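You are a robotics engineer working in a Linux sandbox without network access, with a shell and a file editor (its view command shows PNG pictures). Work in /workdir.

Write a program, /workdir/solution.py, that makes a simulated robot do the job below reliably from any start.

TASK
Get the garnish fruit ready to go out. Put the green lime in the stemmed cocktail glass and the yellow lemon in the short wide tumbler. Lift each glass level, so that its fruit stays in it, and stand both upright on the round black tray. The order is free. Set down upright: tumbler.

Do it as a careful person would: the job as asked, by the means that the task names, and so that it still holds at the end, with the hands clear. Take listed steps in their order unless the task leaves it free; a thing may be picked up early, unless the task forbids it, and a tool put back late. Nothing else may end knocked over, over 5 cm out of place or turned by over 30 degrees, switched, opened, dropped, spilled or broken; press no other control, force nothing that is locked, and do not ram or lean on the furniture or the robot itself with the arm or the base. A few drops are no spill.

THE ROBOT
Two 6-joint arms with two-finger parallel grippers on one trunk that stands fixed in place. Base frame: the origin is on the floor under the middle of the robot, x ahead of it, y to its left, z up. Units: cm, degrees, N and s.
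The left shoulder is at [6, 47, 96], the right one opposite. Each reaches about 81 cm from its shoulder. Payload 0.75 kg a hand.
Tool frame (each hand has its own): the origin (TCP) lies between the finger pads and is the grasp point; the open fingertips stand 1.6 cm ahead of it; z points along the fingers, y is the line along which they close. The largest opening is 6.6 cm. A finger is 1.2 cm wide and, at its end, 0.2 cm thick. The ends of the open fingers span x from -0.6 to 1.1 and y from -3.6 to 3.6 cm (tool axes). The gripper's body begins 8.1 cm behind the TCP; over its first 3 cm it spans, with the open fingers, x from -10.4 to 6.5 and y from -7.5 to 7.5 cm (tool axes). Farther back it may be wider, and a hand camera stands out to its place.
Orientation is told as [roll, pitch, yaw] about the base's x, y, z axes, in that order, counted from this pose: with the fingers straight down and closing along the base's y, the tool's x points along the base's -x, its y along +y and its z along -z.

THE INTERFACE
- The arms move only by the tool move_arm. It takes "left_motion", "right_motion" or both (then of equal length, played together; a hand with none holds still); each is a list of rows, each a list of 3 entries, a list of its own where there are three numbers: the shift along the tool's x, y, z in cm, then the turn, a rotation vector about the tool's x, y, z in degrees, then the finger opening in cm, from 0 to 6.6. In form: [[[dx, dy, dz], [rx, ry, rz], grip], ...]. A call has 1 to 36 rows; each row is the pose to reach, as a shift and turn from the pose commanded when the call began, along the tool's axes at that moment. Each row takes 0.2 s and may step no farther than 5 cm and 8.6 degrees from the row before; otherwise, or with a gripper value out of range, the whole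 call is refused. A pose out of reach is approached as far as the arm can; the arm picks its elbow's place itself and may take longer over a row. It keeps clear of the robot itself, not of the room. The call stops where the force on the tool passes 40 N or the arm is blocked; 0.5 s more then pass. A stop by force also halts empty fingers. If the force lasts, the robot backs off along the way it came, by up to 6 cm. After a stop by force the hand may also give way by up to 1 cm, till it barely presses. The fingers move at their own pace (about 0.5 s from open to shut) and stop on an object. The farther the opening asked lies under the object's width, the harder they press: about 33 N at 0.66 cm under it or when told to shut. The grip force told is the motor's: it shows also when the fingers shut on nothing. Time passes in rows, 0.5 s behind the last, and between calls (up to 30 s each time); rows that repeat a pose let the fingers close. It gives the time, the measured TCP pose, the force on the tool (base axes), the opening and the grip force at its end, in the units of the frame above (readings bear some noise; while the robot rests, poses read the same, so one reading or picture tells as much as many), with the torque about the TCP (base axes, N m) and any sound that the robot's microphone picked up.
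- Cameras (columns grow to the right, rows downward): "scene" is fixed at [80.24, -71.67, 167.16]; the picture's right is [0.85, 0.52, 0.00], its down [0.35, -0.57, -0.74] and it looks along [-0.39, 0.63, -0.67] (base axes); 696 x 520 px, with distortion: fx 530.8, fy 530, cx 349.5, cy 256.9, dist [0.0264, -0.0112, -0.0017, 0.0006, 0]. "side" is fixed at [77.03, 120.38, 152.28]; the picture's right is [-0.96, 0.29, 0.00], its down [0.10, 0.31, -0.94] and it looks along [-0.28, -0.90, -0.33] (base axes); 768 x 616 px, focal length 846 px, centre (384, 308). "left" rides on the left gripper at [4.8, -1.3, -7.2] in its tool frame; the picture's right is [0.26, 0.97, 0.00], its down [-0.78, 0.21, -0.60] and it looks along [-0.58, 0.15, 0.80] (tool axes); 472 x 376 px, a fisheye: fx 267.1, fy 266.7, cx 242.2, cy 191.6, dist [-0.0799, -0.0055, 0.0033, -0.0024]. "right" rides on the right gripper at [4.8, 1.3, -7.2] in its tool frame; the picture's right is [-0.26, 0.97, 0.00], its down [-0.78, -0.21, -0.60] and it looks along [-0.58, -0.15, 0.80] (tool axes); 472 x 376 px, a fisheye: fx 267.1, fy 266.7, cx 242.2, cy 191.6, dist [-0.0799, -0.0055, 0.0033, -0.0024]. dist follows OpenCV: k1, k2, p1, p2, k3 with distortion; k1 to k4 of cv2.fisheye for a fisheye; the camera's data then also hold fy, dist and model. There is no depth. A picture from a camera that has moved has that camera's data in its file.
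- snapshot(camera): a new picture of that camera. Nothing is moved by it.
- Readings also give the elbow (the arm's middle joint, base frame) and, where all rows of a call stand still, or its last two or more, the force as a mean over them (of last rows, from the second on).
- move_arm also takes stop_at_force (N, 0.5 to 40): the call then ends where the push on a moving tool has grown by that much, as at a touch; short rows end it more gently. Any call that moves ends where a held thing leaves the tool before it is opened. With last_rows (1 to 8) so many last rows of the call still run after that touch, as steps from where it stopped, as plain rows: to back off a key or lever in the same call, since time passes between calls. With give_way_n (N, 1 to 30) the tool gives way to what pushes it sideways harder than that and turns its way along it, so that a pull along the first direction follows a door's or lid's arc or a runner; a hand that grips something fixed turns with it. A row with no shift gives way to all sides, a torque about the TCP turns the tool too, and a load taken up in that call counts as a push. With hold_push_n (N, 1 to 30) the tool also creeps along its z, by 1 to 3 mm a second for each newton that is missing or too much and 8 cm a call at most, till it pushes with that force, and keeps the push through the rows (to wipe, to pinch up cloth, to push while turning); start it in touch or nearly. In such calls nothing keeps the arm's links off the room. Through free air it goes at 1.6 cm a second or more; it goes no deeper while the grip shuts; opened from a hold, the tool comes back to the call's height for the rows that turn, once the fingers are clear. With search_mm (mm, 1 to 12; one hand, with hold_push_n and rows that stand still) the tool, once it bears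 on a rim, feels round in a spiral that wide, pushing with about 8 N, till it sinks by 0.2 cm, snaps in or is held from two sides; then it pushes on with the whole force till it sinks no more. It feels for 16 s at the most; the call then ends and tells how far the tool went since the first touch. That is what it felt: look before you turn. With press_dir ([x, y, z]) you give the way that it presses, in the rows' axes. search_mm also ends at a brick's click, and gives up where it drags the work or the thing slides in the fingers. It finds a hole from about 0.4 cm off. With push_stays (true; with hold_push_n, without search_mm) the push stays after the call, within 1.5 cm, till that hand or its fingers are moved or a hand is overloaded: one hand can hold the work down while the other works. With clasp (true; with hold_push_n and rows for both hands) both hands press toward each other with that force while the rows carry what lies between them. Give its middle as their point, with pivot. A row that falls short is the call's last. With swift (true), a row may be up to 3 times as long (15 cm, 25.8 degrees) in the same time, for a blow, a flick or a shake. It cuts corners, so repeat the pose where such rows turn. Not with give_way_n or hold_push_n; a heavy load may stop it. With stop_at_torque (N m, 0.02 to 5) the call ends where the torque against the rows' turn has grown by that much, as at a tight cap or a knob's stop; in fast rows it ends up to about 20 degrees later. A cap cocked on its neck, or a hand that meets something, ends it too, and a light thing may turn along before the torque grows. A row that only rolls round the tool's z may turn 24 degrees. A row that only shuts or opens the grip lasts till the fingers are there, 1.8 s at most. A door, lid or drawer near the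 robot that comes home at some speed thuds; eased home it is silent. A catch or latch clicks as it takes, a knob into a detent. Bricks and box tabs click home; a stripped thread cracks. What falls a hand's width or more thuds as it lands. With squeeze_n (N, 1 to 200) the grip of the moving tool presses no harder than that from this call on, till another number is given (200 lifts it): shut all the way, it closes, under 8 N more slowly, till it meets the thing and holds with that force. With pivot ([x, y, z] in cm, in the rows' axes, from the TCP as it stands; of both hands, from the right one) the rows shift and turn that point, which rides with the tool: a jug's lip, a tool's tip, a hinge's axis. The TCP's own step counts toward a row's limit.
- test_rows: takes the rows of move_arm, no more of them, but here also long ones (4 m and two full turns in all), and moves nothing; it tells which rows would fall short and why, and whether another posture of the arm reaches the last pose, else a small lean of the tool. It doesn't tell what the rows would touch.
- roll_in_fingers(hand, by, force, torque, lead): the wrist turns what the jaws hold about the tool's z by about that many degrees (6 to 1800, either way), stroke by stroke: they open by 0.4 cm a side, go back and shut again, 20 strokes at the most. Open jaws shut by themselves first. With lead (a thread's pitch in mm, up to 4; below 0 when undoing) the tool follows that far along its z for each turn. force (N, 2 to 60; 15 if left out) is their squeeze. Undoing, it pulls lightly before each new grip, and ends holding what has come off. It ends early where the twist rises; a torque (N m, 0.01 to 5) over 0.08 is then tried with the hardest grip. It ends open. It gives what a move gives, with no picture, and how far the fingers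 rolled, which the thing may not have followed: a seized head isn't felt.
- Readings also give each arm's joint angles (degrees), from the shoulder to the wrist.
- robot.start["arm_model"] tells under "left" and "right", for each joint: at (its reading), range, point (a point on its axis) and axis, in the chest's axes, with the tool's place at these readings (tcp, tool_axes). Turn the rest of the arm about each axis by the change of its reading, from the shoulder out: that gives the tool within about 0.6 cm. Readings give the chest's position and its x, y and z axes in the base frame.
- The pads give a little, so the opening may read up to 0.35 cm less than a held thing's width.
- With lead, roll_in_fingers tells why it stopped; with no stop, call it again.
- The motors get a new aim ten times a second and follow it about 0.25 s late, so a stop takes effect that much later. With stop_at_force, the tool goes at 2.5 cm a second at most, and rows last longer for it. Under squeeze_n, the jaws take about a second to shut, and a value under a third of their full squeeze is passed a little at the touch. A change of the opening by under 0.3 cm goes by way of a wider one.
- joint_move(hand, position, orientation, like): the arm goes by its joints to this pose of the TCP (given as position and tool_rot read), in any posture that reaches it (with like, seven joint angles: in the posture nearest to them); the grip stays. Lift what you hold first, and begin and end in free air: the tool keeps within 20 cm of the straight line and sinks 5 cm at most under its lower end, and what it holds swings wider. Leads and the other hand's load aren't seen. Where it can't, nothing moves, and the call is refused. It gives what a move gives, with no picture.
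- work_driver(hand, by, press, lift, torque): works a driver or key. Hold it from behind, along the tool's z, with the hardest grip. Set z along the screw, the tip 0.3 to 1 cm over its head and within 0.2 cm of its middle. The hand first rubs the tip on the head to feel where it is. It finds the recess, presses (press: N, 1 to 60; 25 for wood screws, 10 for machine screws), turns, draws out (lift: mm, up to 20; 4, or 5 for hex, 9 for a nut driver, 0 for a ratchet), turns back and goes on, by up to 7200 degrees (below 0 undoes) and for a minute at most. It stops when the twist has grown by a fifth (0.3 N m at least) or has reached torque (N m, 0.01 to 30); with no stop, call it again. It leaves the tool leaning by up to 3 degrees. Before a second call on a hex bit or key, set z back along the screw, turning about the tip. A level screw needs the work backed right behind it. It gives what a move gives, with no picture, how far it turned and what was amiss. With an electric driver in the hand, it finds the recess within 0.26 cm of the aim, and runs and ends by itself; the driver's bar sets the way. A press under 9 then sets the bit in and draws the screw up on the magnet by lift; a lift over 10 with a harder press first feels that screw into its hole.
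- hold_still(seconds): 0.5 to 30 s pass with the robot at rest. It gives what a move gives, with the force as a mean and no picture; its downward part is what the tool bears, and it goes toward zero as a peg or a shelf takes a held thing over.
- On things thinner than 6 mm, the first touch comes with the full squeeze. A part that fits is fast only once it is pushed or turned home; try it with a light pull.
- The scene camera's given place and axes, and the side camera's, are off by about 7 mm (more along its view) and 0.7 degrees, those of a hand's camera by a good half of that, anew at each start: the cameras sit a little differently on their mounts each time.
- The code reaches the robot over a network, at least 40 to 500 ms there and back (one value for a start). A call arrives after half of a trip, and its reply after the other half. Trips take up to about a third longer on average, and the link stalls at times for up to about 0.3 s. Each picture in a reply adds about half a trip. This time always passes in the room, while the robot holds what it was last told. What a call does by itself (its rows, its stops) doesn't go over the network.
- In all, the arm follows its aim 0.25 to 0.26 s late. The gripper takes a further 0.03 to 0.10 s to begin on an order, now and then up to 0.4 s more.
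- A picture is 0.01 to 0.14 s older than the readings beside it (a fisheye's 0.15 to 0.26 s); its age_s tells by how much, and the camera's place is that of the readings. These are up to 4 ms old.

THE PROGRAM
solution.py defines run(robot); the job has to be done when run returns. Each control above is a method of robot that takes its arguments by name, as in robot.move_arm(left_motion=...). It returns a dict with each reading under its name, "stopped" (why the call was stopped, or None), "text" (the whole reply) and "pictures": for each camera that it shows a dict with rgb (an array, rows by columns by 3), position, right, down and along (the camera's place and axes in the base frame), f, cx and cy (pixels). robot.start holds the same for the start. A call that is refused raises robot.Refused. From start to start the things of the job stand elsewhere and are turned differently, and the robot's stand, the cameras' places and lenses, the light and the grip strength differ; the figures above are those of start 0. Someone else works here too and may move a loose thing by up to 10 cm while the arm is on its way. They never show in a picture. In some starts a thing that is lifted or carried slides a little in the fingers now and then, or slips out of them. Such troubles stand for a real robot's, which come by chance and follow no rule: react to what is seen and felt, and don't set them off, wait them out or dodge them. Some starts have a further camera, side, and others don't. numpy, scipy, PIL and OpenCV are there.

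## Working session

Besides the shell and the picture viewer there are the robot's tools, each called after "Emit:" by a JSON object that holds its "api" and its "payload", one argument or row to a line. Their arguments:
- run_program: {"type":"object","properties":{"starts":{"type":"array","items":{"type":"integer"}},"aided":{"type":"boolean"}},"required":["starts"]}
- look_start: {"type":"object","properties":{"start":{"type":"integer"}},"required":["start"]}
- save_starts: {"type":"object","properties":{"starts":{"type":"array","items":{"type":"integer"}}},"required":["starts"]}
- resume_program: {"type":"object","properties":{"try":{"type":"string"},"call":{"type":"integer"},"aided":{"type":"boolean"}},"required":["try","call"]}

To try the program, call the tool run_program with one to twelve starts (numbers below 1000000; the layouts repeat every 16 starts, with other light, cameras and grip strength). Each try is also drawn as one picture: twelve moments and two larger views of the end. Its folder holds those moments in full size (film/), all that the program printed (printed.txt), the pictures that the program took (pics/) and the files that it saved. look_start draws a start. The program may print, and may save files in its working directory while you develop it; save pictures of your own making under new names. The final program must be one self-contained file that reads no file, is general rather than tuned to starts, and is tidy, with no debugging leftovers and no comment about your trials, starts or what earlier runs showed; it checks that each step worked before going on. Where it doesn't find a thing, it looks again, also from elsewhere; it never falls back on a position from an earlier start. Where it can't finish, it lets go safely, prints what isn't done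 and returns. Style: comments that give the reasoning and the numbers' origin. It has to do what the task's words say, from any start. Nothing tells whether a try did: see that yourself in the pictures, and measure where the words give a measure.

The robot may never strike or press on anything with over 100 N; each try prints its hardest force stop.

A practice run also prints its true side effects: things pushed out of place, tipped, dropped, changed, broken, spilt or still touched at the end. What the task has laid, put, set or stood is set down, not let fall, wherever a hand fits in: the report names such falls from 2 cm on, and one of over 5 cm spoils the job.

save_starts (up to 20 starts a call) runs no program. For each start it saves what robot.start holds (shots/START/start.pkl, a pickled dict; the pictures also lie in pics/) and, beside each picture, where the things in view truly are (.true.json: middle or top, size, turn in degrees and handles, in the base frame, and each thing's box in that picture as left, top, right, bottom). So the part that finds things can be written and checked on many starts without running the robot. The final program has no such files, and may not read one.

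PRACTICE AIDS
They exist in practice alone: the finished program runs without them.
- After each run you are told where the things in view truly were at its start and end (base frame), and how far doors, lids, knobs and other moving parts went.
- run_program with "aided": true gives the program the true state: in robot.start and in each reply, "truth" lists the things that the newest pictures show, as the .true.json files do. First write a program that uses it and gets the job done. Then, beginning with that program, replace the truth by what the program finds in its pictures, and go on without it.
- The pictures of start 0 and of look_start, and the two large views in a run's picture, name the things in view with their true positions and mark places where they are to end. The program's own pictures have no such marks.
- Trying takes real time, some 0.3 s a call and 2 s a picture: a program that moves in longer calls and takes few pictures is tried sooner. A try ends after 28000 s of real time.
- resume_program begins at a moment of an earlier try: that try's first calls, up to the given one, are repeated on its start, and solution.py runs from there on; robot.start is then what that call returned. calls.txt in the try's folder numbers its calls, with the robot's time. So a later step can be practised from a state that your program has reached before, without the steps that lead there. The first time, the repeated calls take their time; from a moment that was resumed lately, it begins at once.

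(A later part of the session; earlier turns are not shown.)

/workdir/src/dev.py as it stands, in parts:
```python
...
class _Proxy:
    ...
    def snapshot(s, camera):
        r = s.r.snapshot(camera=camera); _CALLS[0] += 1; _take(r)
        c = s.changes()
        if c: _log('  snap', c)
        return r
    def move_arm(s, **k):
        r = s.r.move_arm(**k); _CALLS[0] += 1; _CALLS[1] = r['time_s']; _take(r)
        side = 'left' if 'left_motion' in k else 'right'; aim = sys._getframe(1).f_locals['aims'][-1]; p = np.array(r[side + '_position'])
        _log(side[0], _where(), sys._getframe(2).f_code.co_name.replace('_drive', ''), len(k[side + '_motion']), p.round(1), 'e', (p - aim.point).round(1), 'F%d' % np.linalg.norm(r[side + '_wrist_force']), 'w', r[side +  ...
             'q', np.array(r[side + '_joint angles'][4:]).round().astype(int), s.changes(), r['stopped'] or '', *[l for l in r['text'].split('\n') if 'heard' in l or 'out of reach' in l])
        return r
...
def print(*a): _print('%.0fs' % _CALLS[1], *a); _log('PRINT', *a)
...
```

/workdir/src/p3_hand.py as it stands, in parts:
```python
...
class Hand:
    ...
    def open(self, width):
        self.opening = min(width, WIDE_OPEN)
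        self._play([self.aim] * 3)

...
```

```bash
cd /workdir && cat src/p2_vision.py
```

```text
# ---------------------------------------------------------------------------- pictures


def sample(image, u, v):
    return cv2.remap(image, u.astype(np.float32), v.astype(np.float32), cv2.INTER_LINEAR)


def blurred(image, sigma):
    return cv2.GaussianBlur(image, (0, 0), sigma)


def brightest(colours):
    """The typical colour among the bright ones, leaving out lamps and glints."""
    whiteness = colours.min(axis=1)
    low, high = np.percentile(whiteness, [80, 94])
    return np.median(colours[(whiteness >= low) & (whiteness <= high)], axis=0)


def agreement(edges, du, dv):
    """Positive where an edge runs along the stroke (du, dv), negative where one crosses it."""
    square = du * du + dv * dv + 1e-9
    cos, sin = (du * du - dv * dv) / square, 2 * du * dv / square
    return (edges[..., 0] * cos + edges[..., 1] * sin
            - 0.6 * np.abs(edges[..., 1] * cos - edges[..., 0] * sin))


class Picture:
    """A picture with its camera's model."""

    def __init__(self, data):
        self.rgb = np.asarray(data["rgb"], np.float32)
        self.eye = np.array(data["position"], float)
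        self.axes = np.array([data["right"], data["down"], data["along"]], float).T
        self.pivot = self.eye  # the point about which the camera's aim is uncertain
        self.fx, self.fy = float(data["f"]), float(data.get("fy", data["f"]))
        self.cx, self.cy = float(data["cx"]) - 0.5, float(data["cy"]) - 0.5  # to pixel middles
        self.fisheye = data.get("model") == "fisheye"
        self.dist = [float(k) for k in data.get("dist", [0] * 5)]
        self.free = np.zeros(self.rgb.shape[:2], np.float32)  # 1 where the room can be seen
        self.free[3:-3, 3:-3] = 1
        if self.fisheye:  # the lens's image circle ends just short of one focal length out
            v, u = np.indices(self.free.shape)
            self.free[np.hypot(u - self.cx, v - self.cy) > 0.95 * self.fx] = 0
        self._colours = None
        self._edges = {}

    def pixels(self, points):
        """Columns and rows of points that are given in the camera's own axes."""
        x, y, z = np.moveaxis(points, -1, 0)
        k = self.dist
        if self.fisheye:
            r = np.sqrt(x * x + y * y) + 1e-6
            angle = np.minimum(np.arctan2(r, z), 1.4)
            a2 = angle * angle
            scale = angle * (1 + a2 * (k[0] + a2 * (k[1] + a2 * (k[2] + a2 * k[3])))) / r
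            u, v = x * scale, y * scale
        else:
            x, y = x / np.maximum(z, 1), y / np.maximum(z, 1)
            r2 = np.minimum(x * x + y * y, 2)
            scale = 1 + r2 * (k[0] + r2 * (k[1] + r2 * k[4]))
            u = x * scale + 2 * k[2] * x * y + k[3] * (r2 + 2 * x * x)
            v = y * scale + 2 * k[3] * x * y + k[2] * (r2 + 2 * y * y)
        return u * self.fx + self.cx, v * self.fy + self.cy

    def project(self, points):
        return np.stack(self.pixels((points - self.eye) @ self.axes), -1)

    def rays(self, pixels):
        """Unit rays through the pixels, in the camera's own axes."""
        lens = np.array([[self.fx, 0, self.cx], [0, self.fy, self.cy], [0, 0, 1]])
        undistort = cv2.fisheye.undistortPoints if self.fisheye else cv2.undistortPoints
        flat = undistort(np.array(pixels, float).reshape(-1, 1, 2), lens, np.array(self.dist))
        rays = np.c_[flat.reshape(-1, 2), np.ones(len(flat))]
        return rays / np.linalg.norm(rays, axis=1, keepdims=True)

    def turned(self, rotation_vectors):
        """The camera's place and axes after a turn (or each of many) about the pivot."""
        turns = turn(rotation_vectors)
        return self.pivot + turns @ (self.eye - self.pivot), turns @ self.axes

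    def hide(self, corners):
        """Leave out what the convex body with these corners covers."""
        points = (corners[:, None] + corners).reshape(-1, 3) / 2  # midpoints too: edges bend
        hull = cv2.convexHull(self.project(points).round().astype(np.int32))
        cv2.fillConvexPoly(self.free, hull, 0)
        cv2.polylines(self.free, [hull], True, 0, thickness=8)

    def colours(self):
        """The colours relative to the white counter, which takes out the light's cast."""
        if self._colours is None:
            smooth = blurred(self.rgb, 0.8)
            seen = smooth[self.free > 0]
            cast = brightest(seen[seen.max(axis=1) < 225])  # overexposed parts have lost the cast
            self._colours = smooth / (cast * brightest(seen)[1] / cast[1])
        return self._colours

    def coloured(self):
        """Where the picture is strongly yellow or green: peel reflects next to no blue."""
        _, green, blue = np.moveaxis(self.colours(), -1, 0)
        return (green - blue > 0.27 * green + 0.015) & (self.free > 0)

    def edges(self, blur):
        """Per pixel: the doubled edge direction (cos, sin) and whether the pixel counts.

        The gradient is divided by its neighbourhood's strength, so that the faint edges of
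        clear glass weigh as much as strong ones as long as they stand out of the grain.
        """
        if not self._edges:
            usable = self.free * (blurred(self.coloured().astype(np.float32), 2.0) < 0.05)
            grey = blurred(np.log(self.rgb.mean(axis=2) + 12), 1.1 if self.fisheye else 0.9)
            gx, gy = cv2.Scharr(grey, -1, 1, 0) / 32, cv2.Scharr(grey, -1, 0, 1) / 32
            energy = gx * gx + gy * gy
            counter = (grey > np.percentile(grey[usable > 0], 90) - 0.5) & (usable > 0)
            grain = max(float(np.percentile(energy[counter], 40)), 1e-6)
            scale = usable / (blurred(energy, 2.5) + 6 * grain)
            self._edges[0] = np.dstack([(gy * gy - gx * gx) * scale, -2 * gx * gy * scale, usable])
        if blur not in self._edges:
            self._edges[blur] = blurred(self._edges[0], blur)
        return self._edges[blur]


# ---------------------------------------------------------------------------- the tray


def tray_contrast(picture, eyes, axes):
    """How well a dark disc on a bright ground fits, for eyes given from the tray's middle."""
    image = np.dstack([np.minimum(picture.colours().mean(axis=2), 0.7), picture.free])
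    inside, outside = (
        sample(image, *picture.pixels((circle(radius, TRAY_HEIGHT, 48) - eyes[:, None]) @ axes))
        for radius in (TRAY_RADIUS - 1.5, TRAY_RADIUS + 2.5))
    seen = inside[..., 1] * outside[..., 1]
    return ((outside[..., 0] - inside[..., 0]) * seen).sum(1) / (0.3 + 0.7 * seen).sum(1)


def tray_edge(picture, eye, axes, reach):
    """Rays to the tray's rim: the steepest dark-to-bright step within reach px of it.

    The near third is left out, as it merges with the tray's side and shadow.
    """
    ring = circle(TRAY_RADIUS, TRAY_HEIGHT, 150)
    ring = ring[ring @ direction(heading(eye)) < 0.5 * TRAY_RADIUS]
    rim, beyond = (np.stack(picture.pixels((ring * [scale, scale, 1] - eye) @ axes), -1)
                   for scale in (1, 1.05))
    outward = (beyond - rim) / np.linalg.norm(beyond - rim, axis=1, keepdims=True)
    lines = rim[:, None] + outward[:, None] * np.arange(-reach, reach, 0.25)[:, None]
    u, v = np.moveaxis(lines, -1, 0)
    brightness = sample(picture.colours().mean(axis=2), u, v)
    slope = gaussian_filter1d(brightness, 2, axis=1, order=1) * (brightness < 0.7)
    good = (sample(picture.free, u, v).min(axis=1) > 0.5) & (slope.max(axis=1) > 0.025)
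    if good.sum() < 20:
        raise Setback("the tray's edge is not to be seen")
    return picture.rays(lines[good, slope.argmax(axis=1)[good]])


def tray_misfit(picture, rays, eye, axes):
    """By about how many px the rays pass the tray's rim."""
    rays = rays @ axes.T
    depth = (TRAY_HEIGHT - eye[2]) / np.minimum(rays[:, 2], -0.05)
    hits = eye + depth[:, None] * rays
    across = np.cross(rays, np.cross(UP, hits))
    across /= np.linalg.norm(across, axis=1, keepdims=True)
    gaps = hits[:, :2] * (1 - TRAY_RADIUS / apart(hits, 0))[:, None]
    return (gaps * across[:, :2]).sum(axis=1) * picture.fx / depth


def find_tray(picture, near, radius):
    """The middle of the tray's underside, from a camera whose aim is known."""
    places = grid(near, radius, 1.0).reshape(-1, 3)
    contrast = tray_contrast(picture, picture.eye - places, picture.axes)
    if contrast.max() < 0.2:  # a whole tray gives about twice that
        raise Setback("the tray is not to be seen")
    middle = places[contrast.argmax()]
    for reach in (12, 6):
        rays = tray_edge(picture, picture.eye - middle, picture.axes, reach)
        middle[:2] = least_squares(
            lambda xy: tray_misfit(picture, rays, picture.eye - [*xy, COUNTER], picture.axes),
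            middle[:2], loss="cauchy").x
    return middle


def trace_tray(picture, middle):
    """Rays to the edge of a tray whose place is known, from a camera whose aim is not."""
    turns = np.array(list(product(np.arange(-12, 12.1, 1.5), repeat=3)))
    eyes, axes = picture.turned(turns)
    contrast = tray_contrast(picture, eyes - middle, axes) - 2e-4 * (turns ** 2).sum(axis=1)
    if contrast.max() < 0.2:
        raise Setback("the tray is not where it was")
    error = np.r_[turns[contrast.argmax()], 0, 0, 0]

    def camera(error):
        eye, axes = picture.turned(error[:3])
        return eye + error[3:] - middle, axes

    for reach in (16, 8):
        rays = tray_edge(picture, *camera(error), reach)
        error = least_squares(
            lambda e: np.r_[tray_misfit(picture, rays, *camera(e)), e / [4, 4, 4, 2, 2, 0.5]],
            error, loss="soft_l1").x
    return rays[np.abs(tray_misfit(picture, rays, *camera(error))) < 2.5]


# ---------------------------------------------------------------------------- the glasses


class Glass:
    """A clear glass, found by matching its outline to the edge directions in a picture.

    rings: (radius, height, weight) of the circles that show.
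    walls: ((radius, height), (radius, height), weight) of the stretches whose sides show.
    solid: (radius, bottom, top) of cylinders that enclose it.
    seat: the height of its fruit's middle when the fruit lies in it.
    least_match: more than chance edges give; the fewer strokes, the higher that is.
    """

    def __init__(self, name, rings, walls, solid, seat, least_match):
        self.name, self.solid, self.seat, self.least_match = name, solid, seat, least_match
        self.height = solid[-1][-1]
        points, spans, weights = [], [], []
        for radius, z, weight in rings:
            ring = circle(radius, z, int(radius * 12))
            points += list(ring)
            spans += list(np.cross(UP, ring) * 2 * np.pi / len(ring))
            weights += [weight] * len(ring)
        self._rings = [np.array(a, np.float32) for a in (points, spans, weights)]
        pieces = []
        for low, high, weight in walls:
            count = int(np.ceil(np.linalg.norm(np.subtract(high, low)) / 0.6))
            span = np.subtract(high, low) / count
            pieces += [(*(low + (k + 0.5) * span), *span, weight, side)
                       for k in range(count) for side in (-1, 1)]
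        self._walls = np.array(pieces, np.float32).T

    def _strokes(self, picture, eyes, axes):
        """The outline as short strokes (u, v, du, dv, weight), for eyes given from the foot."""
        eyes, axes = eyes.astype(np.float32), axes.astype(np.float32)
        r, z, dr, dz, weight, side = self._walls
        # A wall shows where the line of sight grazes it.
        graze = (r - dr / dz * (z - eyes[:, 2:])) / (np.hypot(eyes[:, :1], eyes[:, 1:2]) + 1e-6)
        angle = np.arctan2(eyes[:, 1:2], eyes[:, :1]) + side * np.arccos(np.clip(graze, -1, 1))
        cos, sin, one = np.cos(angle), np.sin(angle), np.ones_like(angle)
        walls = (np.stack([r * cos, r * sin, z * one], -1),
                 np.stack([dr * cos, dr * sin, dz * one], -1), weight * (np.abs(graze) < 1))
        points, spans, weights = (
            np.concatenate([np.broadcast_to(ring, (len(eyes),) + ring.shape), wall], axis=1)
            for ring, wall in zip(self._rings, walls))
        points = (points - eyes[:, None]) @ axes
        u, v = picture.pixels(points)
        u2, v2 = picture.pixels(points + 0.1 * spans @ axes)
        return u, v, 10 * (u2 - u), 10 * (v2 - v), weights

    def _match(self, picture, eyes, axes, blur):
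        """The share of the outline that lies on fitting edges; hidden parts count in part."""
        u, v, du, dv, weights = self._strokes(picture, eyes, axes)
        edges = sample(picture.edges(blur), u, v)
        weights = weights * np.minimum(np.hypot(du, dv), 12)
        found = (weights * np.tanh(1.5 * agreement(edges, du, dv))).sum(axis=1)
        return found / ((weights * (0.4 + 0.6 * edges[..., 2])).sum(axis=1) + 1e-6)

    def matches(self, picture, places):
        """The match for the glass standing at each of a grid of places."""
        flat = places.reshape(-1, 3)
        blur = 2.0 if picture.fisheye else 1.0
        parts = np.array_split(flat, 1 + len(flat) // 500)
        return np.concatenate([self._match(picture, picture.eye - part, picture.axes, blur)
                               for part in parts]).reshape(places.shape[:2])

    def _refine(self, picture, foot):
        """Draw the outline onto the nearest edges; gives the match and the foot's place."""
        # Free on the counter; the height and the camera's aim are as good as the calibration.
        spread = np.array([3, 3, 0.4, 0.7, 0.7, 0.7])
        state, nudge = np.zeros(6), 0.02
        for reach in (4, 3, 3, 2, 2, 1.5, 1.5):
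            states = (state + np.r_[np.zeros((1, 6)), nudge * np.eye(6)]) * spread
            eyes, axes = picture.turned(states[:, 3:])
            us, vs, *rest = self._strokes(picture, eyes - foot - states[:, :3], axes)
            u, v, du, dv, weights = (a[0, :, None] for a in (us, vs, *rest))
            length = np.hypot(du, dv) + 1e-6
            nu, nv = -dv / length, du / length
            across = np.linspace(-2.5, 2.5, 21) * reach
            edges = sum(sample(picture.edges(0.8), u + t * du + nu * across,
                               v + t * dv + nv * across) for t in (-0.33, 0, 0.33)) / 3
            pull = np.maximum(agreement(edges, du, dv), 0) ** 2
            pull = pull * np.exp(-0.5 * (across / reach) ** 2)
            total = pull.sum(axis=1) + 1e-9
            trust = (weights * length)[:, 0] * total / (total + 1) / (10 * reach ** 2)
            slopes = ((us[1:] - us[0]) * nu.T + (vs[1:] - vs[0]) * nv.T) / nudge
            state += np.linalg.solve(np.eye(6) + (slopes * trust) @ slopes.T,
                                     slopes @ (trust * (pull @ across) / total) - state)
        eye, axes = picture.turned(state[3:] * spread[3:])
        foot = foot + state[:3] * spread[:3]
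        match = self._match(picture, (eye - foot)[None], axes, 1.2)[0]
        return match - 0.005 * state[2:] @ state[2:], foot

    def locate(self, picture, middles, favour):
        """The best match around any of middles and the foot's place; favour adds other evidence."""
        fits = []
        for middle in middles:
            places = grid(middle, FARTHEST_MOVE, 0.3)
            matches = self.matches(picture, places) + favour(places)
            peaks = matches == maximum_filter(matches, 3)
            best = places[peaks][np.argsort(-matches[peaks])[:8]]
            fits += [self._refine(picture, foot) for foot in best]
        return max(((match + favour(foot), foot) for match, foot in fits), key=lambda fit: fit[0])


# The profiles are measured on side views of the two glasses.
TUMBLER = Glass(
    "tumbler",
    rings=[(3.87, 9.2, 1.0), (3.5, 0.05, 0.6), (3.3, 1.3, 0.8)],  # rim, bottom, inner floor
    walls=[((3.5, 0), (3.95, 9.2), 1.0), ((3.32, 1.3), (3.72, 9.2), 0.5)],  # outside, inside
    solid=[(4.0, 0.0, 9.2)], seat=4.8, least_match=0.26)
COCKTAIL_GLASS = Glass(
    "cocktail glass",
    rings=[(5.05, 13.9, 1.5), (3.55, 0.1, 0.7)],  # rim, foot
    walls=[((0.4, 1.6), (0.4, 7.4), 0.5), ((1.2, 8), (2.6, 9), 1.0), ((2.6, 9), (3.6, 10), 1.0),
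           ((3.6, 10), (4.4, 11), 1.0), ((4.4, 11), (4.85, 12), 1.0),
           ((4.85, 12), (5.1, 13.2), 1.0)],  # stem, bowl
    solid=[(3.6, 0.0, 0.8), (0.6, 0.0, 8.5), (3.6, 8.5, 10.0), (5.15, 10.0, 14.0)],
    seat=11.8, least_match=0.38)


# ---------------------------------------------------------------------------- the fruit

Sighting = namedtuple("Sighting", "middle axis misfit")


def onto_edge(picture, border, middle):
    """Move a patch's border out to the true edge: at a grazing view, gloss whitens the peel."""
    scales = np.linspace(0.9, 1.2, 46)
    lines = middle + (border - middle)[:, None] * scales[:, None]
    colours = np.sqrt(sample(picture.colours(), *np.moveaxis(lines, -1, 0)))
    slope = np.linalg.norm(gaussian_filter1d(colours, 1.5, axis=1, order=1), axis=2)
    nearness = np.exp(-0.5 * ((scales - 1.03) / 0.1) ** 2)
    return lines[np.arange(len(lines)), (slope * nearness).argmax(axis=1)]


class Fruit:
    """A citrus fruit, found by its colour and fitted as an ellipsoid.

    hues: the range of red over green in its peel, relative to the counter's white.
    """

    def __init__(self, name, half_length, radius, hues):
        self.name, self.half_length, self.radius, self.hues = name, half_length, radius, hues

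    def outlines(self, picture):
        """For each patch of the fruit's colour, the rays along its unhidden border."""
        colours = picture.colours()
        hue = colours[..., 0] / (colours[..., 1] + 1e-3)
        low, high = self.hues
        mask = (picture.coloured() & (hue > low - 0.1) & (hue < high + 0.15)).astype(np.uint8)
        # Closing joins what a glass's rim or a highlight cuts apart.
        mask = cv2.morphologyEx(mask, cv2.MORPH_OPEN, np.ones((3, 3), np.uint8))
        mask = cv2.morphologyEx(mask, cv2.MORPH_CLOSE, np.ones((5, 5), np.uint8))
        unhidden = cv2.erode(picture.free, np.ones((5, 5), np.uint8))
        outlines = []
        for contour in cv2.findContours(mask, cv2.RETR_EXTERNAL, cv2.CHAIN_APPROX_NONE)[0]:
            if cv2.contourArea(contour) < 100:
                continue
            # A fruit is convex: dents in the patch are highlights or things in front of it.
            hull = cv2.fillConvexPoly(np.zeros_like(mask), cv2.convexHull(contour), 1)
            usable = (unhidden > 0) & (cv2.erode(hull, np.ones((5, 5), np.uint8)) == 0)
            border = contour[usable[contour[..., 1], contour[..., 0]]]
            if len(border) > 0.25 * len(contour) and low < np.median(hue[hull & mask > 0]) < high:
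                border = onto_edge(picture, border[::1 + len(border) // 100], contour.mean(axis=0))
                outlines.append(picture.rays(border) @ picture.axes.T)
        return outlines

    def fit(self, picture, rays, middle, spread, axis, swing):
        """Fit the ellipsoid to an outline.

        middle is expected within spread (x, y, z) and the long axis within swing (sideways,
        upwards) of axis.  The misfit is the outline's mean distance, as a share of the radius.
        """
        sideways = direction(heading(axis) + 90)
        upwards = np.cross(axis, sideways)

        def swung(state):
            return turn(state[3] * upwards - state[4] * sideways) @ axis

        def gaps(state):
            along = swung(state)
            squash = np.eye(3) - (1 - self.radius / self.half_length) * np.outer(along, along)
            lines = rays @ squash
            passing = np.cross(squash @ (picture.eye - middle - state[:3]), lines)
            return np.linalg.norm(passing, axis=1) / np.linalg.norm(lines, axis=1) - self.radius

        def errors(state):
            # The peel is within 0.1 cm of an ellipsoid; its tip and hidden parts are outliers.
            gap = gaps(state) / 0.1
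            robust = np.sign(gap) * np.sqrt(np.log1p(gap * gap) * 25 / len(gap))
            return np.r_[robust, state / [*spread, *swing]]

        starts = (-60, 0, 60) if swing[0] > 90 else (0,)
        best = min((least_squares(errors, [0.01, 0, 0, yaw, 0], x_scale=[1, 1, 1, 20, 20],
                                  method="lm") for yaw in starts), key=lambda fit: fit.cost).x
        return Sighting(middle + best[:3], swung(best), np.abs(gaps(best)).mean() / self.radius)

    def lying(self, picture):
        """Sightings of the fruit lying on the counter or the tray, the best first."""
        sightings = []
        for rays in self.outlines(picture):
            sight = rays.mean(axis=0)
            if sight[2] < -0.2:
                middle = picture.eye + sight * (COUNTER + self.radius - picture.eye[2]) / sight[2]
                seen = self.fit(picture, rays, middle, (10, 10, 0.4), direction(0), (1000, 3))
                if seen.misfit < 0.1 and abs(seen.middle[2] - middle[2]) < 1.5:
                    sightings.append(seen)
        return sorted(sightings, key=lambda seen: seen.misfit)

    def around(self, picture, middle, axis, swing):
        """The sighting of the fruit about where it is expected, at any height; else None."""
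        sight = (middle - picture.eye) / np.linalg.norm(middle - picture.eye)
        width = 1.5 * self.half_length / np.linalg.norm(middle - picture.eye)
        outlines = [rays for rays in self.outlines(picture)
                    if np.linalg.norm(rays.mean(axis=0) - sight) < width]
        if not outlines:
            return None
        rays = max(outlines, key=lambda rays: rays.var(axis=0).sum())
        seen = self.fit(picture, rays, middle, (3, 3, 3), axis, (swing, swing))
        return seen if seen.misfit < 0.15 else None

    def shows_at(self, picture, points):
        """For each point, whether a patch of the fruit's size lies in line with it, to 2 cm.

        Seen through glass the outline is bent, so its shape is not asked for.
        """
        offsets = points - picture.eye
        shows = np.zeros(offsets.shape[:-1], bool)
        for rays in self.outlines(picture):
            beside = np.linalg.norm(np.cross(rays.mean(axis=0), offsets), axis=-1)
            size = np.sqrt(rays.var(axis=0).sum()) * np.linalg.norm(offsets, axis=-1) / self.radius
            shows |= (beside < 2) & (0.8 < size) & (size < 1.5)
        return shows


# The half lengths leave out the pointed tips.
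LEMON = Fruit("lemon", half_length=3.85, radius=2.87, hues=(0.92, 1.5))
LIME = Fruit("lime", half_length=2.75, radius=2.35, hues=(0.4, 0.98))
```

```bash
cd /workdir && ls runs/008_start0 runs/008_start0/film; sed -n 135,160p runs/008_start0/calls.txt | cut -c1-250; grep -n "" runs/008_start0/log.txt | wc -l
```

```text
runs/008_start0:
calls.txt
film
film.png
log.pkl
log.txt
pics
printed.txt
solution.py

runs/008_start0/film:
00_0s.png
01_20s.png
02_68s.png
03_104s.png
04_131s.png
05_179s.png
06_227s.png
07_253s.png
08_287s.png
09_306s.png
10_327s.png
11_346s.png
135 175.2 s move_arm
136 176.8 s move_arm
137 179.5 s move_arm
138 179.6 s snapshot
139 181.1 s move_arm
140 181.2 s snapshot
141 185.7 s move_arm
142 187.7 s move_arm
143 187.8 s snapshot
144 190.1 s move_arm
145 190.2 s snapshot
146 192.4 s move_arm
147 192.5 s snapshot
148 194.6 s move_arm
149 195.6 s move_arm
150 197.6 s move_arm
151 199.7 s move_arm
152 201.3 s move_arm
153 202.2 s move_arm
154 203.8 s move_arm
155 205.5 s move_arm
156 206.9 s move_arm
157 209.2 s move_arm
158 209.3 s snapshot
159 210.4 s move_arm
160 214.7 s move_arm
272
```

```bash
cd /workdir && awk '$1>=136 && $1<=160' runs/008_start0/log.txt | cut -c1-260; cat runs/008_start0/printed.txt | head -20
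```

```text
136 176.8 r fill/insert open 3 [ 63.8 -32.6 103.9] e [ 0.2  0.1 -0.1] F4 w 5.05 q [-1 44  0] lime[65.2, -32.8, 102.0, 21] cock[64.0, -32.7, 97.1, 1] 
137 179.5 r fill/insert  10 [ 63.7 -32.6 110.7] e [-0.1 -0.  -0.2] F24 w 5.19 q [-1 58  0] lime[65.4, -32.7, 101.9, 20] cock[64.2, -32.6, 97.0, 0] 
139 181.1 r find_glass  4 [ 57.1 -34.3 110.6] e [ 0.7  0.  -1.7] F23 w 6.58 q [-1 76  0]  
140 181.1    P48 hand cocktail glass 0.82(+0.18) err [-0.38 -0.13  0.38]
140 181.1    P48 lime shows True
141 185.7 r serve  18 [ 55.6 -25.6 110.1] e [-0.1 -0.   0.1] F5 w 6.58 q [-63  82  88]  
142 187.7 r serve  7 [ 55.6 -25.4 101.1] e [-0.   0.1  0.3] F6 w 6.58 q [-65  75 102]  
143 187.7    P49 hand cocktail glass 0.73(+0.18) err [-0.33  0.27  0.23]
144 190.1 r serve  7 [ 58.7 -28.1  98.4] e [-0.3  0.  -0.3] F17 w 6.58 q [-67  70 102]  
145 190.1    P50 hand cocktail glass 0.74(+0.18) err [-0.33  0.42  0.28]
146 192.4 r serve  6 [ 61.1 -30.   96.9] e [-0.2 -0.  -0.3] F19 w 6.58 q [-68  66 102]  
147 192.4    P51 hand cocktail glass 0.69(+0.18) err [-0.3   0.54  0.12]
148 194.6 r serve  6 [ 63.4 -31.8  95.1] e [-0.2  0.1 -0.2] F19 w 6.58 q [-69  63 102]  
149 195.6 r serve  2 [ 63.7 -31.9  95.3] e [-0.2  0.  -0.2] F20 w 6.58 q [-69  63 101]  
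150 197.6 r serve grip 5 [ 63.8 -32.   95.3] e [-0.  -0.  -0.2] F11 w 0.68 q [-69  62 101] lime[65.3, -32.5, 101.9, 17] 
151 199.7 r carry/hold_at  7 [ 63.7 -32.   96.3] e [-0.  -0.2 -3.4] F12 w 0.68 q [-66  65  95] lime[65.4, -32.4, 102.8, 14] cock[64.0, -32.7, 98.0, 3] 
152 201.3 r carry/hold_at  5 [ 63.8 -31.7 100.1] e [ 0.2 -0.1 -2.8] F8 w 0.0 q [-64  67  90] lime[78.1, -43.2, 92.4, 131] cock[69.5, -36.0, 94.4, 83] 
153 202.2 r carry/hold_at  2 [ 63.8 -31.7 100.1] e [ 0.4  0.1 -2.1] F2 w 0.0 q [-64  67  90] lime[88.2, -57.2, 85.9, 121] cock[69.6, -35.8, 94.3, 83] stopped in row 2 (right hand): the held thing left the tool; the commanded pose is now the measured one
154 203.8 r serve open 3 [ 63.8 -31.7 100.1] e [-0. -0.  0.] F1 w 6.6 q [-64  67  90]  
155 205.5 r serve  5 [ 62.7 -30.6 100.4] e [ 0.2 -0.1 -1.7] F10 w 6.6 q [-64  69  89]  
156 206.9 r serve  4 [ 62.5 -30.5 102. ] e [ 0.1 -0.  -1.8] F7 w 6.6 q [-63  71  87]  
157 209.2 r serve  8 [ 56.3 -24.7 107.2] e [ 0.2  0.  -1.6] F7 w 6.6 q [-62  82  86]  
157 209.2 PRINT Setback: stopped in row 2 (right hand): the held thing left the tool; the commanded pose is now the measured one.
159 210.4 r find_glass  2 [ 55.5 -25.4 108.8] e [ 0.3  0.3 -1.2] F23 w 6.6 q [-62  83  84]  
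160 214.7 r find_glass  18 [ 56.6 -33.9 111.3] e [ 0.3  0.1 -0.9] F26 w 6.6 q [-1 77  0]  
209s Setback: stopped in row 2 (right hand): the held thing left the tool; the commanded pose is now the measured one.
231s Setback: the cocktail glass is not to be seen.
251s Setback: the cocktail glass is not to be seen.
268s Setback: the cocktail glass is not to be seen.
287s Setback: the cocktail glass is not to be seen.
306s Setback: the cocktail glass is not to be seen.
325s Setback: the cocktail glass is not to be seen.
343s Setback: the cocktail glass is not to be seen.
346s Done: the tumbler with the lemon in it stands on the tray.
346s Not done: the cocktail glass with the lime in it is not on the tray.
```

```bash
cd /workdir && python ev.py '008*'; grep -h "left the tool" runs/00[678]*/log.txt | cut -c1-300
```

```text
008_start0 tilt 8 83 clear 2.0 high 4.8 1.0 | 49 insert lemo[-0.3 -0.3 -4.2] | 136 insert lime[ 1.  -0.1 -1. ] | 152 hold_at cock[ 5.5 -3.3 -3.6] | 153 hold_at lime[ 10.1 -14.   -6.5]
008_start10 tilt 3 3 clear 1.8 1.6 high 5.0 5.5 | 50 insert lemo[-0.1 -0.2 -4.2]
008_start12 tilt 3 2 clear 1.9 1.6 high 4.7 4.9 | 55 insert lemo[-0.5  0.3 -2.6]
008_start13 tilt 3 1 clear 1.8 2.0 high 5.4 5.1 | 51 insert lemo[-1.2 -0.7 -3.8] | 138 insert lime[ 0.8  0.2 -1.4]
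008_start14 tilt 2 2 clear 2.2 1.6 high 5.5 4.9 | 36 lemo slid 0.8 | 54 insert lemo[-1.   0.9 -3.8]
008_start15 tilt 3 2 clear 3.9 1.3 high 6.4 4.7 | 46 insert lemo[-0.4 -0.3 -4.2]
008_start2 tilt 3 2 clear 1.9 2.0 high 5.0 5.1 | 
008_start4 tilt 7 2 clear 1.8 1.8 high 5.0 5.0 | 52 insert lemo[-1.5 -0.3 -3.6]
008_start5 tilt 3 2 clear 1.9 1.6 high 5.1 5.1 | 41 lemo slid 0.6
008_start6 tilt 3 10 clear 1.9 0.5 high 5.5 3.5 | 46 insert lemo[-0.1 -0.3 -4.1] | 70 hold_at tumb[ 3.3  3.2 -4.2] | 202 serve lime[-1.  -1.  -0.4]
008_start8 tilt 3 2 clear 1.5 1.6 high 4.9 4.6 | 54 insert lemo[ 0.4 -0.3 -3.7]
008_start9 tilt 3 2 clear 2.0 1.6 high 5.0 5.1 | 50 insert lemo[ 0.3  0.3 -4.4]
153 202.2 r carry/hold_at  2 [ 63.8 -31.7 100.1] e [ 0.4  0.1 -2.1] F2 w 0.0 q [-64  67  90] lime[88.2, -57.2, 85.9, 121] cock[69.6, -35.8, 94.3, 83] stopped in row 2 (right hand): the held thing left the tool; the commanded pose is now the measured one
157 209.2 PRINT Setback: stopped in row 2 (right hand): the held thing left the tool; the commanded pose is now the measured one.
 53  79.5 l fill/insert  2 [ 58.2  31.6 100.2] e [0.1 0.1 0.5] F4 w 3.16 q [ 66  27 -87] lemo[58.9, 30.5, 94.3, 109] stopped in row 2 (left hand): the held thing left the tool; the commanded pose is now the measured one
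 64 100.5 PRINT Setback: stopped in row 2 (left hand): the held thing left the tool; the commanded pose is now the measured one.
 60  99.0 l fill/insert  2 [65.2 35.9 99.8] e [ 0.1 -0.2  0.2] F2 w 2.96 q [-39  22  47] lemo[66.6, 34.7, 95.4, 85] stopped in row 2 (left hand): the held thing left the tool; the commanded pose is now the measured one
 71 122.5 PRINT Setback: stopped in row 2 (left hand): the held thing left the tool; the commanded pose is now the measured one.
```

```bash
cd /workdir && cat > solution.py <<'EOF'
import numpy as np
from scipy.spatial.transform import Rotation
def show(tag, r):
    T = {t['name']: t for t in r.get('truth') or []}
    print(tag, r.get('time_s'), r.get('right_position'), r.get('right_width'), r.get('right_finger_force'), *['%s%s %s' % (n[:4], T[n]['centre'], T[n]['tilt']) for n in ('cocktail glass', 'lime') if n in T], r.get('stopped') or '')
def run(robot):
    r = robot.start
    show('s', r)
    R = Rotation.from_euler('xyz', r['right_tool_rot'], degrees=True).as_matrix() @ np.diag([-1., 1, -1])
    for k in range(14):
        r = robot.move_arm(right_motion=[[(np.array([0, 0, 1.0 if k < 3 else .4]) @ R).tolist(), [0, 0, 0], 0.0]])
        show(k, r)
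        if r['right_width'] < .5 or r['right_width'] > .8 or r['stopped']:
            for j in range(4): show('  snap', robot.snapshot(camera='right'))
            break
EOF
```

```text
(no output)
```

Emit:
{"api": "resume_program", "payload": {
  "try": "008_start0",
  "call": 150,
  "aided": true
}}

```text
start 0: the program ran to its end; ended at 208 s after 15 calls; force stops 0; side effects: cocktail glass is still touched; picture: runs/009_start0/film.png
truly, at the start (base frame, cm): lime middle [48.1, -21.9, 92.3], turned 10.0 degrees; cocktail glass middle [64.2, -32.6, 97.0], turned 32.0 degrees; lemon middle [53.8, 31.3, 92.8], turned -168.0 degrees; tumbler middle [66.7, 25.4, 94.6], turned 123.0 degrees; round tray middle [56.0, 0.0, 91.3], turned -90.0 degrees; plastic cup middle [50.0, 66.0, 94.4], turned -90.0 degrees; sponge middle [47.0, -66.0, 91.6]; plastic cup middle [46.0, 76.0, 94.4], turned 60.0 degrees; plastic cup middle [61.0, 66.0, 94.4], turned 10.0 degrees; plastic cup middle [57.0, 75.0, 94.4], turned -40.0 degrees
truly, at the end (base frame, cm): lime middle [67.2, -34.3, 102.0], turned 16.0 degrees; cocktail glass middle [64.7, -33.0, 97.9], turned 36.0 degrees; lemon middle [52.4, 7.0, 94.7], turned 168.0 degrees; tumbler middle [52.4, 6.9, 95.0], turned 124.0 degrees; round tray middle [56.0, 0.0, 91.3], turned -90.0 degrees; lane five send button middle [72.9, -34.4, 90.2], slid to -0.0 (shut 0.0, open 0.2); lane four send button middle [71.1, -11.1, 90.2], slid to -0.0 (shut 0.0, open 0.2); lane six send button middle [76.3, -57.7, 90.2], slid to -0.0 (shut 0.0, open 0.2); plastic cup middle [50.0, 66.0, 94.4], turned -90.0 degrees; sponge middle [47.0, -66.0, 91.6]; plastic cup middle [46.0, 76.0, 94.4], turned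 60.0 degrees; plastic cup middle [61.0, 66.0, 94.4], turned 10.0 degrees; plastic cup middle [57.0, 75.0, 94.4], turned -40.0 degrees
truly, parts that move: lane two send button slides from 0 (shut) to 2 (open) mm: -0 at the start, -0 to -0 on the way, -0 at the end; lane three send button slides from 0 (shut) to 2 (open) mm: -0 at the start, -0 to -0 on the way, -0 at the end; lane five send button slides from 0 (shut) to 2 (open) mm: -0 at the start, -0 to -0 on the way, -0 at the end; lane four send button slides from 0 (shut) to 2 (open) mm: -0 at the start, -0 to -0 on the way, -0 at the end; lane one send button slides from 0 (shut) to 2 (open) mm: -0 at the start, -0 to -0 on the way, -0 at the end; lane six send button slides from 0 (shut) to 2 (open) mm: -0 at the start, -0 to -0 on the way, -0 at the end
s 197.6 [63.83, -31.96, 95.29] 0.68 33.1 cock[64.1, -32.7, 97.0] 0 lime[65.3, -32.5, 101.9] 17 
0 198.5 [63.8, -31.97, 95.35] 0.68 33.3 cock[64.1, -32.7, 97.1] 1 lime[65.3, -32.5, 101.9] 16 
1 199.3 [63.74, -31.97, 95.48] 0.68 32.9 cock[64.1, -32.7, 97.2] 2 lime[65.4, -32.4, 102.0] 15 
2 200.2 [63.79, -31.97, 95.83] 0.68 32.7 cock[64.1, -32.7, 97.5] 3 lime[65.5, -32.4, 102.3] 15 
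3 201.0 [63.76, -32.0, 95.94] 0.68 32.8 cock[64.1, -32.7, 97.6] 3 lime[65.5, -32.4, 102.4] 14 
4 201.8 [63.78, -31.98, 96.13] 0.68 33.3 cock[64.2, -32.7, 97.8] 3 lime[65.5, -32.3, 102.6] 14 
5 202.6 [63.81, -31.94, 96.36] 0.68 32.6 cock[64.2, -32.6, 98.0] 3 lime[65.6, -32.3, 102.8] 14 
6 203.5 [63.8, -31.98, 96.7] 0.68 33.0 cock[64.2, -32.6, 98.4] 3 lime[65.6, -32.3, 103.2] 14 
7 204.3 [63.87, -31.93, 97.17] 0.68 32.7 cock[64.3, -32.6, 98.8] 3 lime[65.6, -32.3, 103.6] 14 
8 205.1 [63.96, -31.89, 97.54] 0.68 32.2 cock[64.3, -32.5, 99.2] 3 lime[65.7, -32.2, 104.0] 14 
9 205.9 [63.89, -31.92, 97.93] 0.68 33.7 cock[64.3, -32.6, 99.6] 3 lime[65.7, -32.3, 104.4] 14 
10 206.9 [63.9, -31.93, 98.55] 0.95 0.1 cock[64.7, -33.0, 97.8] 22 lime[67.7, -34.1, 102.0] 35 
  snap None None None None cock[64.7, -33.0, 97.9] 21 lime[66.9, -34.5, 102.1] 28 
  snap None None None None cock[64.7, -33.0, 97.9] 21 lime[67.2, -34.3, 102.0] 26 
  snap None None None None cock[64.7, -33.0, 97.9] 21 lime[67.2, -34.3, 102.0] 26 
  snap None None None None cock[64.7, -33.0, 97.9] 21 lime[67.2, -34.3, 102.0] 26
```

```bash
cd /workdir && ls runs/009_start0 runs/009_start0/film runs/009_start0/pics | head -60
```

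```text
runs/009_start0:
calls.txt
film
film.png
pics
printed.txt
solution.py

runs/009_start0/film:
00_0s.png
01_18s.png
02_36s.png
03_47s.png
04_66s.png
05_82s.png
06_99s.png
07_118s.png
08_139s.png
09_155s.png
10_186s.png
11_208s.png

runs/009_start0/pics:
193_right.json
193_right.png
194_right.json
194_right.png
195_right.json
195_right.png
196_right.json
196_right.png
```

View /workdir/runs/009_start0/film.png

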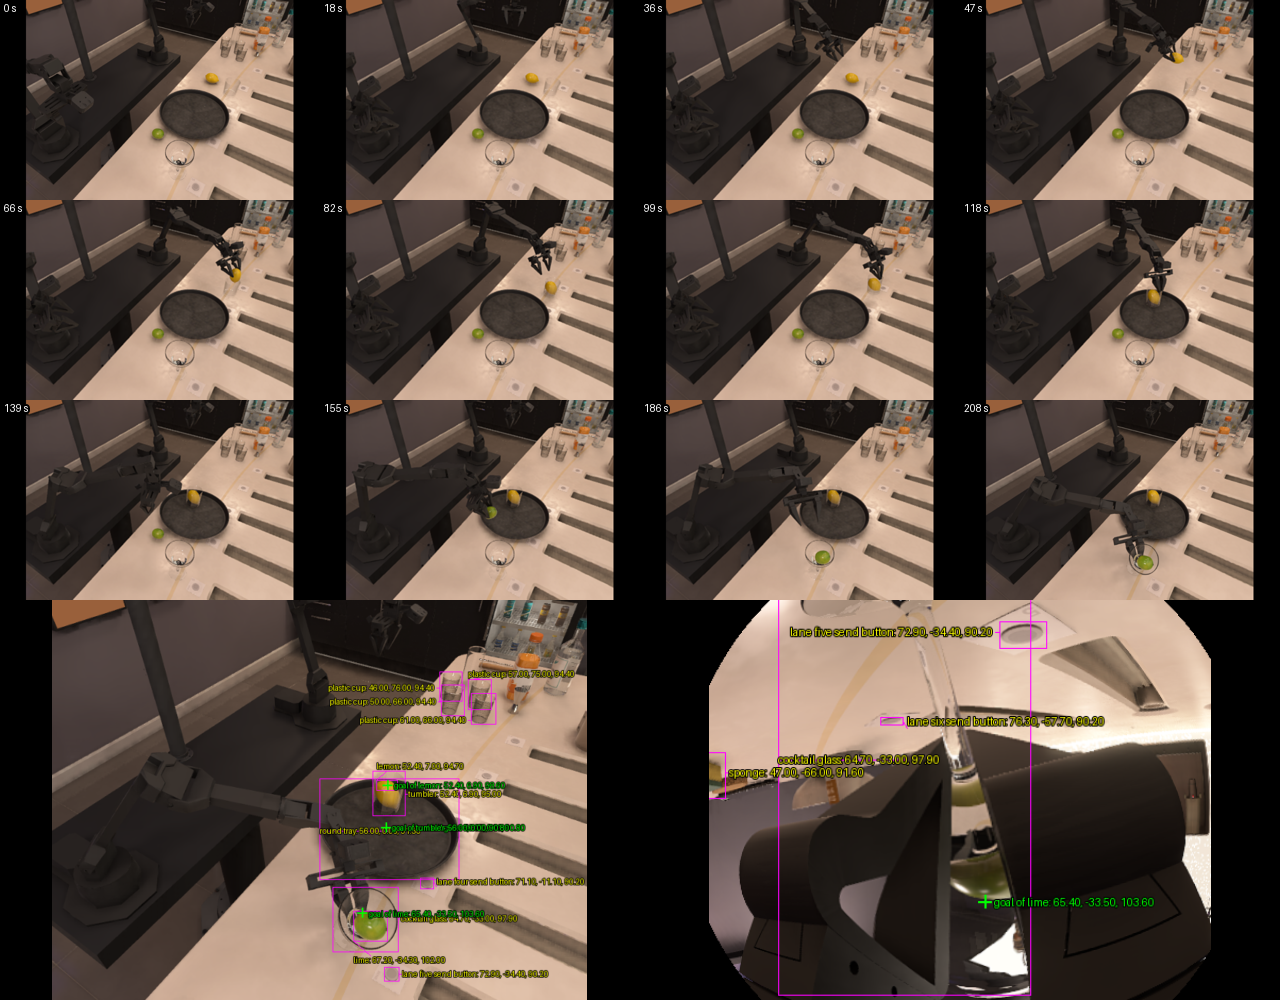

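```bash
cd /workdir && python - <<'EOF'
s=open('solution.py').read()
s=s.replace("            for j in range(4): show('  snap', robot.snapshot(camera='right'))\n","""            for j in range(8): show('  still', robot.move_arm(right_motion=[[[0, 0, 0], [0, 0, 0], 0.0]]))
            for j in range(10): show('  down', robot.move_arm(right_motion=[[(np.array([0, 0, -.7]) @ R).tolist(), [0, 0, 0], 0.0]]))
            show('open', robot.move_arm(right_motion=[[[0, 0, 0], [0, 0, 0], 2.0]]*4))
""")
open('solution.py','w').write(s)
EOF
```

```text
(no output)
```

Emit:
{"api": "resume_program", "payload": {
  "try": "008_start0",
  "call": 150,
  "aided": true
}}

```text
start 0: the program ran to its end; ended at 209 s after 14 calls; force stops 0; side effects: cocktail glass is still touched; picture: runs/010_start0/film.png
truly, at the start (base frame, cm): lime middle [48.1, -21.9, 92.3], turned 10.0 degrees; cocktail glass middle [64.2, -32.6, 97.0], turned 32.0 degrees; lemon middle [53.8, 31.3, 92.8], turned -168.0 degrees; tumbler middle [66.7, 25.4, 94.6], turned 123.0 degrees; round tray middle [56.0, 0.0, 91.3], turned -90.0 degrees; plastic cup middle [50.0, 66.0, 94.4], turned -90.0 degrees; sponge middle [47.0, -66.0, 91.6]; plastic cup middle [46.0, 76.0, 94.4], turned 60.0 degrees; plastic cup middle [61.0, 66.0, 94.4], turned 10.0 degrees; plastic cup middle [57.0, 75.0, 94.4], turned -40.0 degrees
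truly, at the end (base frame, cm): lime middle [65.8, -32.2, 105.5], turned 17.0 degrees; cocktail glass middle [64.4, -32.5, 100.7], turned 32.0 degrees; lemon middle [52.4, 7.0, 94.7], turned 168.0 degrees; tumbler middle [52.4, 6.9, 95.0], turned 124.0 degrees; round tray middle [56.0, 0.0, 91.3], turned -90.0 degrees; lane five send button middle [72.9, -34.4, 90.2], slid to -0.0 (shut 0.0, open 0.2); lane four send button middle [71.1, -11.1, 90.2], slid to -0.0 (shut 0.0, open 0.2); lane six send button middle [76.3, -57.7, 90.2], slid to -0.0 (shut 0.0, open 0.2); plastic cup middle [50.0, 66.0, 94.4], turned -90.0 degrees; sponge middle [47.0, -66.0, 91.6]; plastic cup middle [46.0, 76.0, 94.4], turned 60.0 degrees; plastic cup middle [61.0, 66.0, 94.4], turned 10.0 degrees; plastic cup middle [57.0, 75.0, 94.4], turned -40.0 degrees
truly, parts that move: lane five send button slides from 0 (shut) to 2 (open) mm: -0 at the start, -0 to -0 on the way, -0 at the end; lane four send button slides from 0 (shut) to 2 (open) mm: -0 at the start, -0 to -0 on the way, -0 at the end; lane six send button slides from 0 (shut) to 2 (open) mm: -0 at the start, -0 to -0 on the way, -0 at the end
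s 197.6 [63.83, -31.96, 95.29] 0.68 33.1 cock[64.1, -32.7, 97.0] 0 lime[65.3, -32.5, 101.9] 17 
0 198.5 [63.8, -31.97, 95.35] 0.68 33.3 cock[64.1, -32.7, 97.1] 1 lime[65.3, -32.5, 101.9] 16 
1 199.3 [63.74, -31.97, 95.48] 0.68 32.9 cock[64.1, -32.7, 97.2] 2 lime[65.4, -32.4, 102.0] 15 
2 200.2 [63.79, -31.97, 95.83] 0.68 32.7 cock[64.1, -32.7, 97.5] 3 lime[65.5, -32.4, 102.3] 15 
3 201.0 [63.76, -32.0, 95.94] 0.68 32.8 cock[64.1, -32.7, 97.6] 3 lime[65.5, -32.4, 102.4] 14 
4 201.8 [63.78, -31.98, 96.13] 0.68 33.3 cock[64.2, -32.7, 97.8] 3 lime[65.5, -32.3, 102.6] 14 
5 202.6 [63.81, -31.94, 96.36] 0.68 32.6 cock[64.2, -32.6, 98.0] 3 lime[65.6, -32.3, 102.8] 14 
6 203.5 [63.8, -31.98, 96.7] 0.68 33.0 cock[64.2, -32.6, 98.4] 3 lime[65.6, -32.3, 103.2] 14 
7 204.3 [63.87, -31.93, 97.17] 0.7 32.6 cock[64.3, -32.6, 98.5] 4 lime[65.7, -32.2, 103.2] 13 
8 205.1 [63.96, -31.89, 97.56] 0.68 32.2 cock[64.3, -32.5, 98.8] 4 lime[65.8, -32.2, 103.6] 13 
9 205.9 [63.9, -31.92, 97.85] 0.68 33.7 cock[64.3, -32.6, 99.1] 4 lime[65.8, -32.2, 103.9] 13 
10 206.8 [63.9, -31.93, 98.28] 0.68 32.7 cock[64.3, -32.6, 99.6] 4 lime[65.7, -32.2, 104.3] 13 
11 207.6 [64.0, -31.87, 98.71] 0.68 33.3 cock[64.4, -32.5, 100.0] 4 lime[65.8, -32.2, 104.7] 13 
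12 208.4 [63.99, -31.85, 99.03] 0.68 32.7 cock[64.4, -32.5, 100.3] 5 lime[65.9, -32.2, 105.0] 13 
13 209.3 [63.93, -31.88, 99.45] 0.68 33.3 cock[64.4, -32.5, 100.7] 4 lime[65.8, -32.2, 105.5] 13
```

```bash
cd /workdir && cat > solution.py <<'EOF'
import numpy as np
from scipy.spatial.transform import Rotation
last = [None]
def show(tag, r, force=False):
    T = {t['name']: t for t in r.get('truth') or []}
    g = T['cocktail glass']
    v = np.array([g['centre'][2] - r['right_position'][2], g['tilt'] / 10, r['right_width'] * 4, r['right_finger_force'] / 15])
    if force or last[0] is None or np.abs(v - last[0]).max() > .2:
        print(tag, r.get('time_s'), r['right_position'][2], r.get('right_width'), r.get('right_finger_force'), g['centre'], g['tilt'], r.get('stopped') or '')
        last[0] = v
    return r
def run(robot):
    r = show('s', robot.start)
    R = Rotation.from_euler('xyz', r['right_tool_rot'], degrees=True).as_matrix() @ np.diag([-1., 1, -1])
    def step(tag, v): return show(tag, robot.move_arm(right_motion=[[(np.array(v) @ R).tolist(), [0, 0, 0], 0.0]]))
    for k in range(80):
        r = step(k, [0, 0, 1.0 if k < 3 else .4] if k < 12 else [0, .5 * (1 if k // 10 % 2 else -1), 0])
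        if r['right_width'] < .5 or r['right_finger_force'] < 20 or r['stopped']:
            for j in range(12): step('  still', [0, 0, 0])
            break
    for j in range(10): step('  down', [0, 0, -.7])
    show('open', robot.move_arm(right_motion=[[[0, 0, 0], [0, 0, 0], 2.0]]*4), True)
EOF
```

```text
(no output)
```

Emit:
{"api": "resume_program", "payload": {
  "try": "008_start0",
  "call": 150,
  "aided": true
}}

```text
start 0: the program ran to its end; ended at 275 s after 91 calls; force stops 0; side effects: cocktail glass is still touched; picture: runs/011_start0/film.png
truly, at the start (base frame, cm): lime middle [48.1, -21.9, 92.3], turned 10.0 degrees; cocktail glass middle [64.2, -32.6, 97.0], turned 32.0 degrees; lemon middle [53.8, 31.3, 92.8], turned -168.0 degrees; tumbler middle [66.7, 25.4, 94.6], turned 123.0 degrees; round tray middle [56.0, 0.0, 91.3], turned -90.0 degrees; plastic cup middle [50.0, 66.0, 94.4], turned -90.0 degrees; sponge middle [47.0, -66.0, 91.6]; plastic cup middle [46.0, 76.0, 94.4], turned 60.0 degrees; plastic cup middle [61.0, 66.0, 94.4], turned 10.0 degrees; plastic cup middle [57.0, 75.0, 94.4], turned -40.0 degrees
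truly, at the end (base frame, cm): lime middle [65.2, -28.5, 101.9], turned 19.0 degrees; cocktail glass middle [64.2, -28.7, 97.0], turned 33.0 degrees; lemon middle [52.4, 7.0, 94.7], turned 168.0 degrees; tumbler middle [52.4, 6.9, 95.0], turned 124.0 degrees; round tray middle [56.0, 0.0, 91.3], turned -90.0 degrees; lane five send button middle [72.9, -34.4, 90.2], slid to -0.0 (shut 0.0, open 0.2); lane four send button middle [71.1, -11.1, 90.2], slid to -0.0 (shut 0.0, open 0.2); lane six send button middle [76.3, -57.7, 90.2], slid to -0.0 (shut 0.0, open 0.2); plastic cup middle [50.0, 66.0, 94.4], turned -90.0 degrees; plastic cup middle [46.0, 76.0, 94.4], turned 60.0 degrees; sponge middle [47.0, -66.0, 91.6]; lane three send button middle [70.7, 12.0, 90.2], slid to -0.0 (shut 0.0, open 0.2); plastic cup middle [61.0, 66.0, 94.4], turned 10.0 degrees; plastic cup middle [57.0, 75.0, 94.4], turned -40.0 degrees
truly, parts that move: lane five send button slides from 0 (shut) to 2 (open) mm: -0 at the start, -0 to -0 on the way, -0 at the end; lane four send button slides from 0 (shut) to 2 (open) mm: -0 at the start, -0 to -0 on the way, -0 at the end; lane six send button slides from 0 (shut) to 2 (open) mm: -0 at the start, -0 to -0 on the way, -0 at the end; lane three send button slides from 0 (shut) to 2 (open) mm: -0 at the start, -0 to -0 on the way, -0 at the end
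s 197.6 95.29 0.68 33.1 [64.1, -32.7, 97.0] 0 
2 200.2 95.83 0.68 32.7 [64.1, -32.7, 97.5] 3 
10 206.8 98.27 0.7 32.8 [64.4, -32.6, 99.3] 6 
  down 272.0 96.13 0.68 32.8 [64.3, -28.8, 97.2] 3 
open 275.3 96.03 1.99 0.2 [64.2, -28.7, 97.0] 1
```

```bash
cd /workdir && grep -n -i -B2 -A12 "rim" src/e2.py | head -70; ls runs | head -12; grep -i -E "cock|coupe" runs/00[23]_start0/printed.txt | cut -c1-200 | head -30
```

```text
002_start3
003_start4
004_start7
005_start11
005_start13
005_start4
006_start1
007_start11
007_start3
007_start4
007_start7
008_start0grep: runs/00[23]_start0/printed.txt: No such file or directory
```

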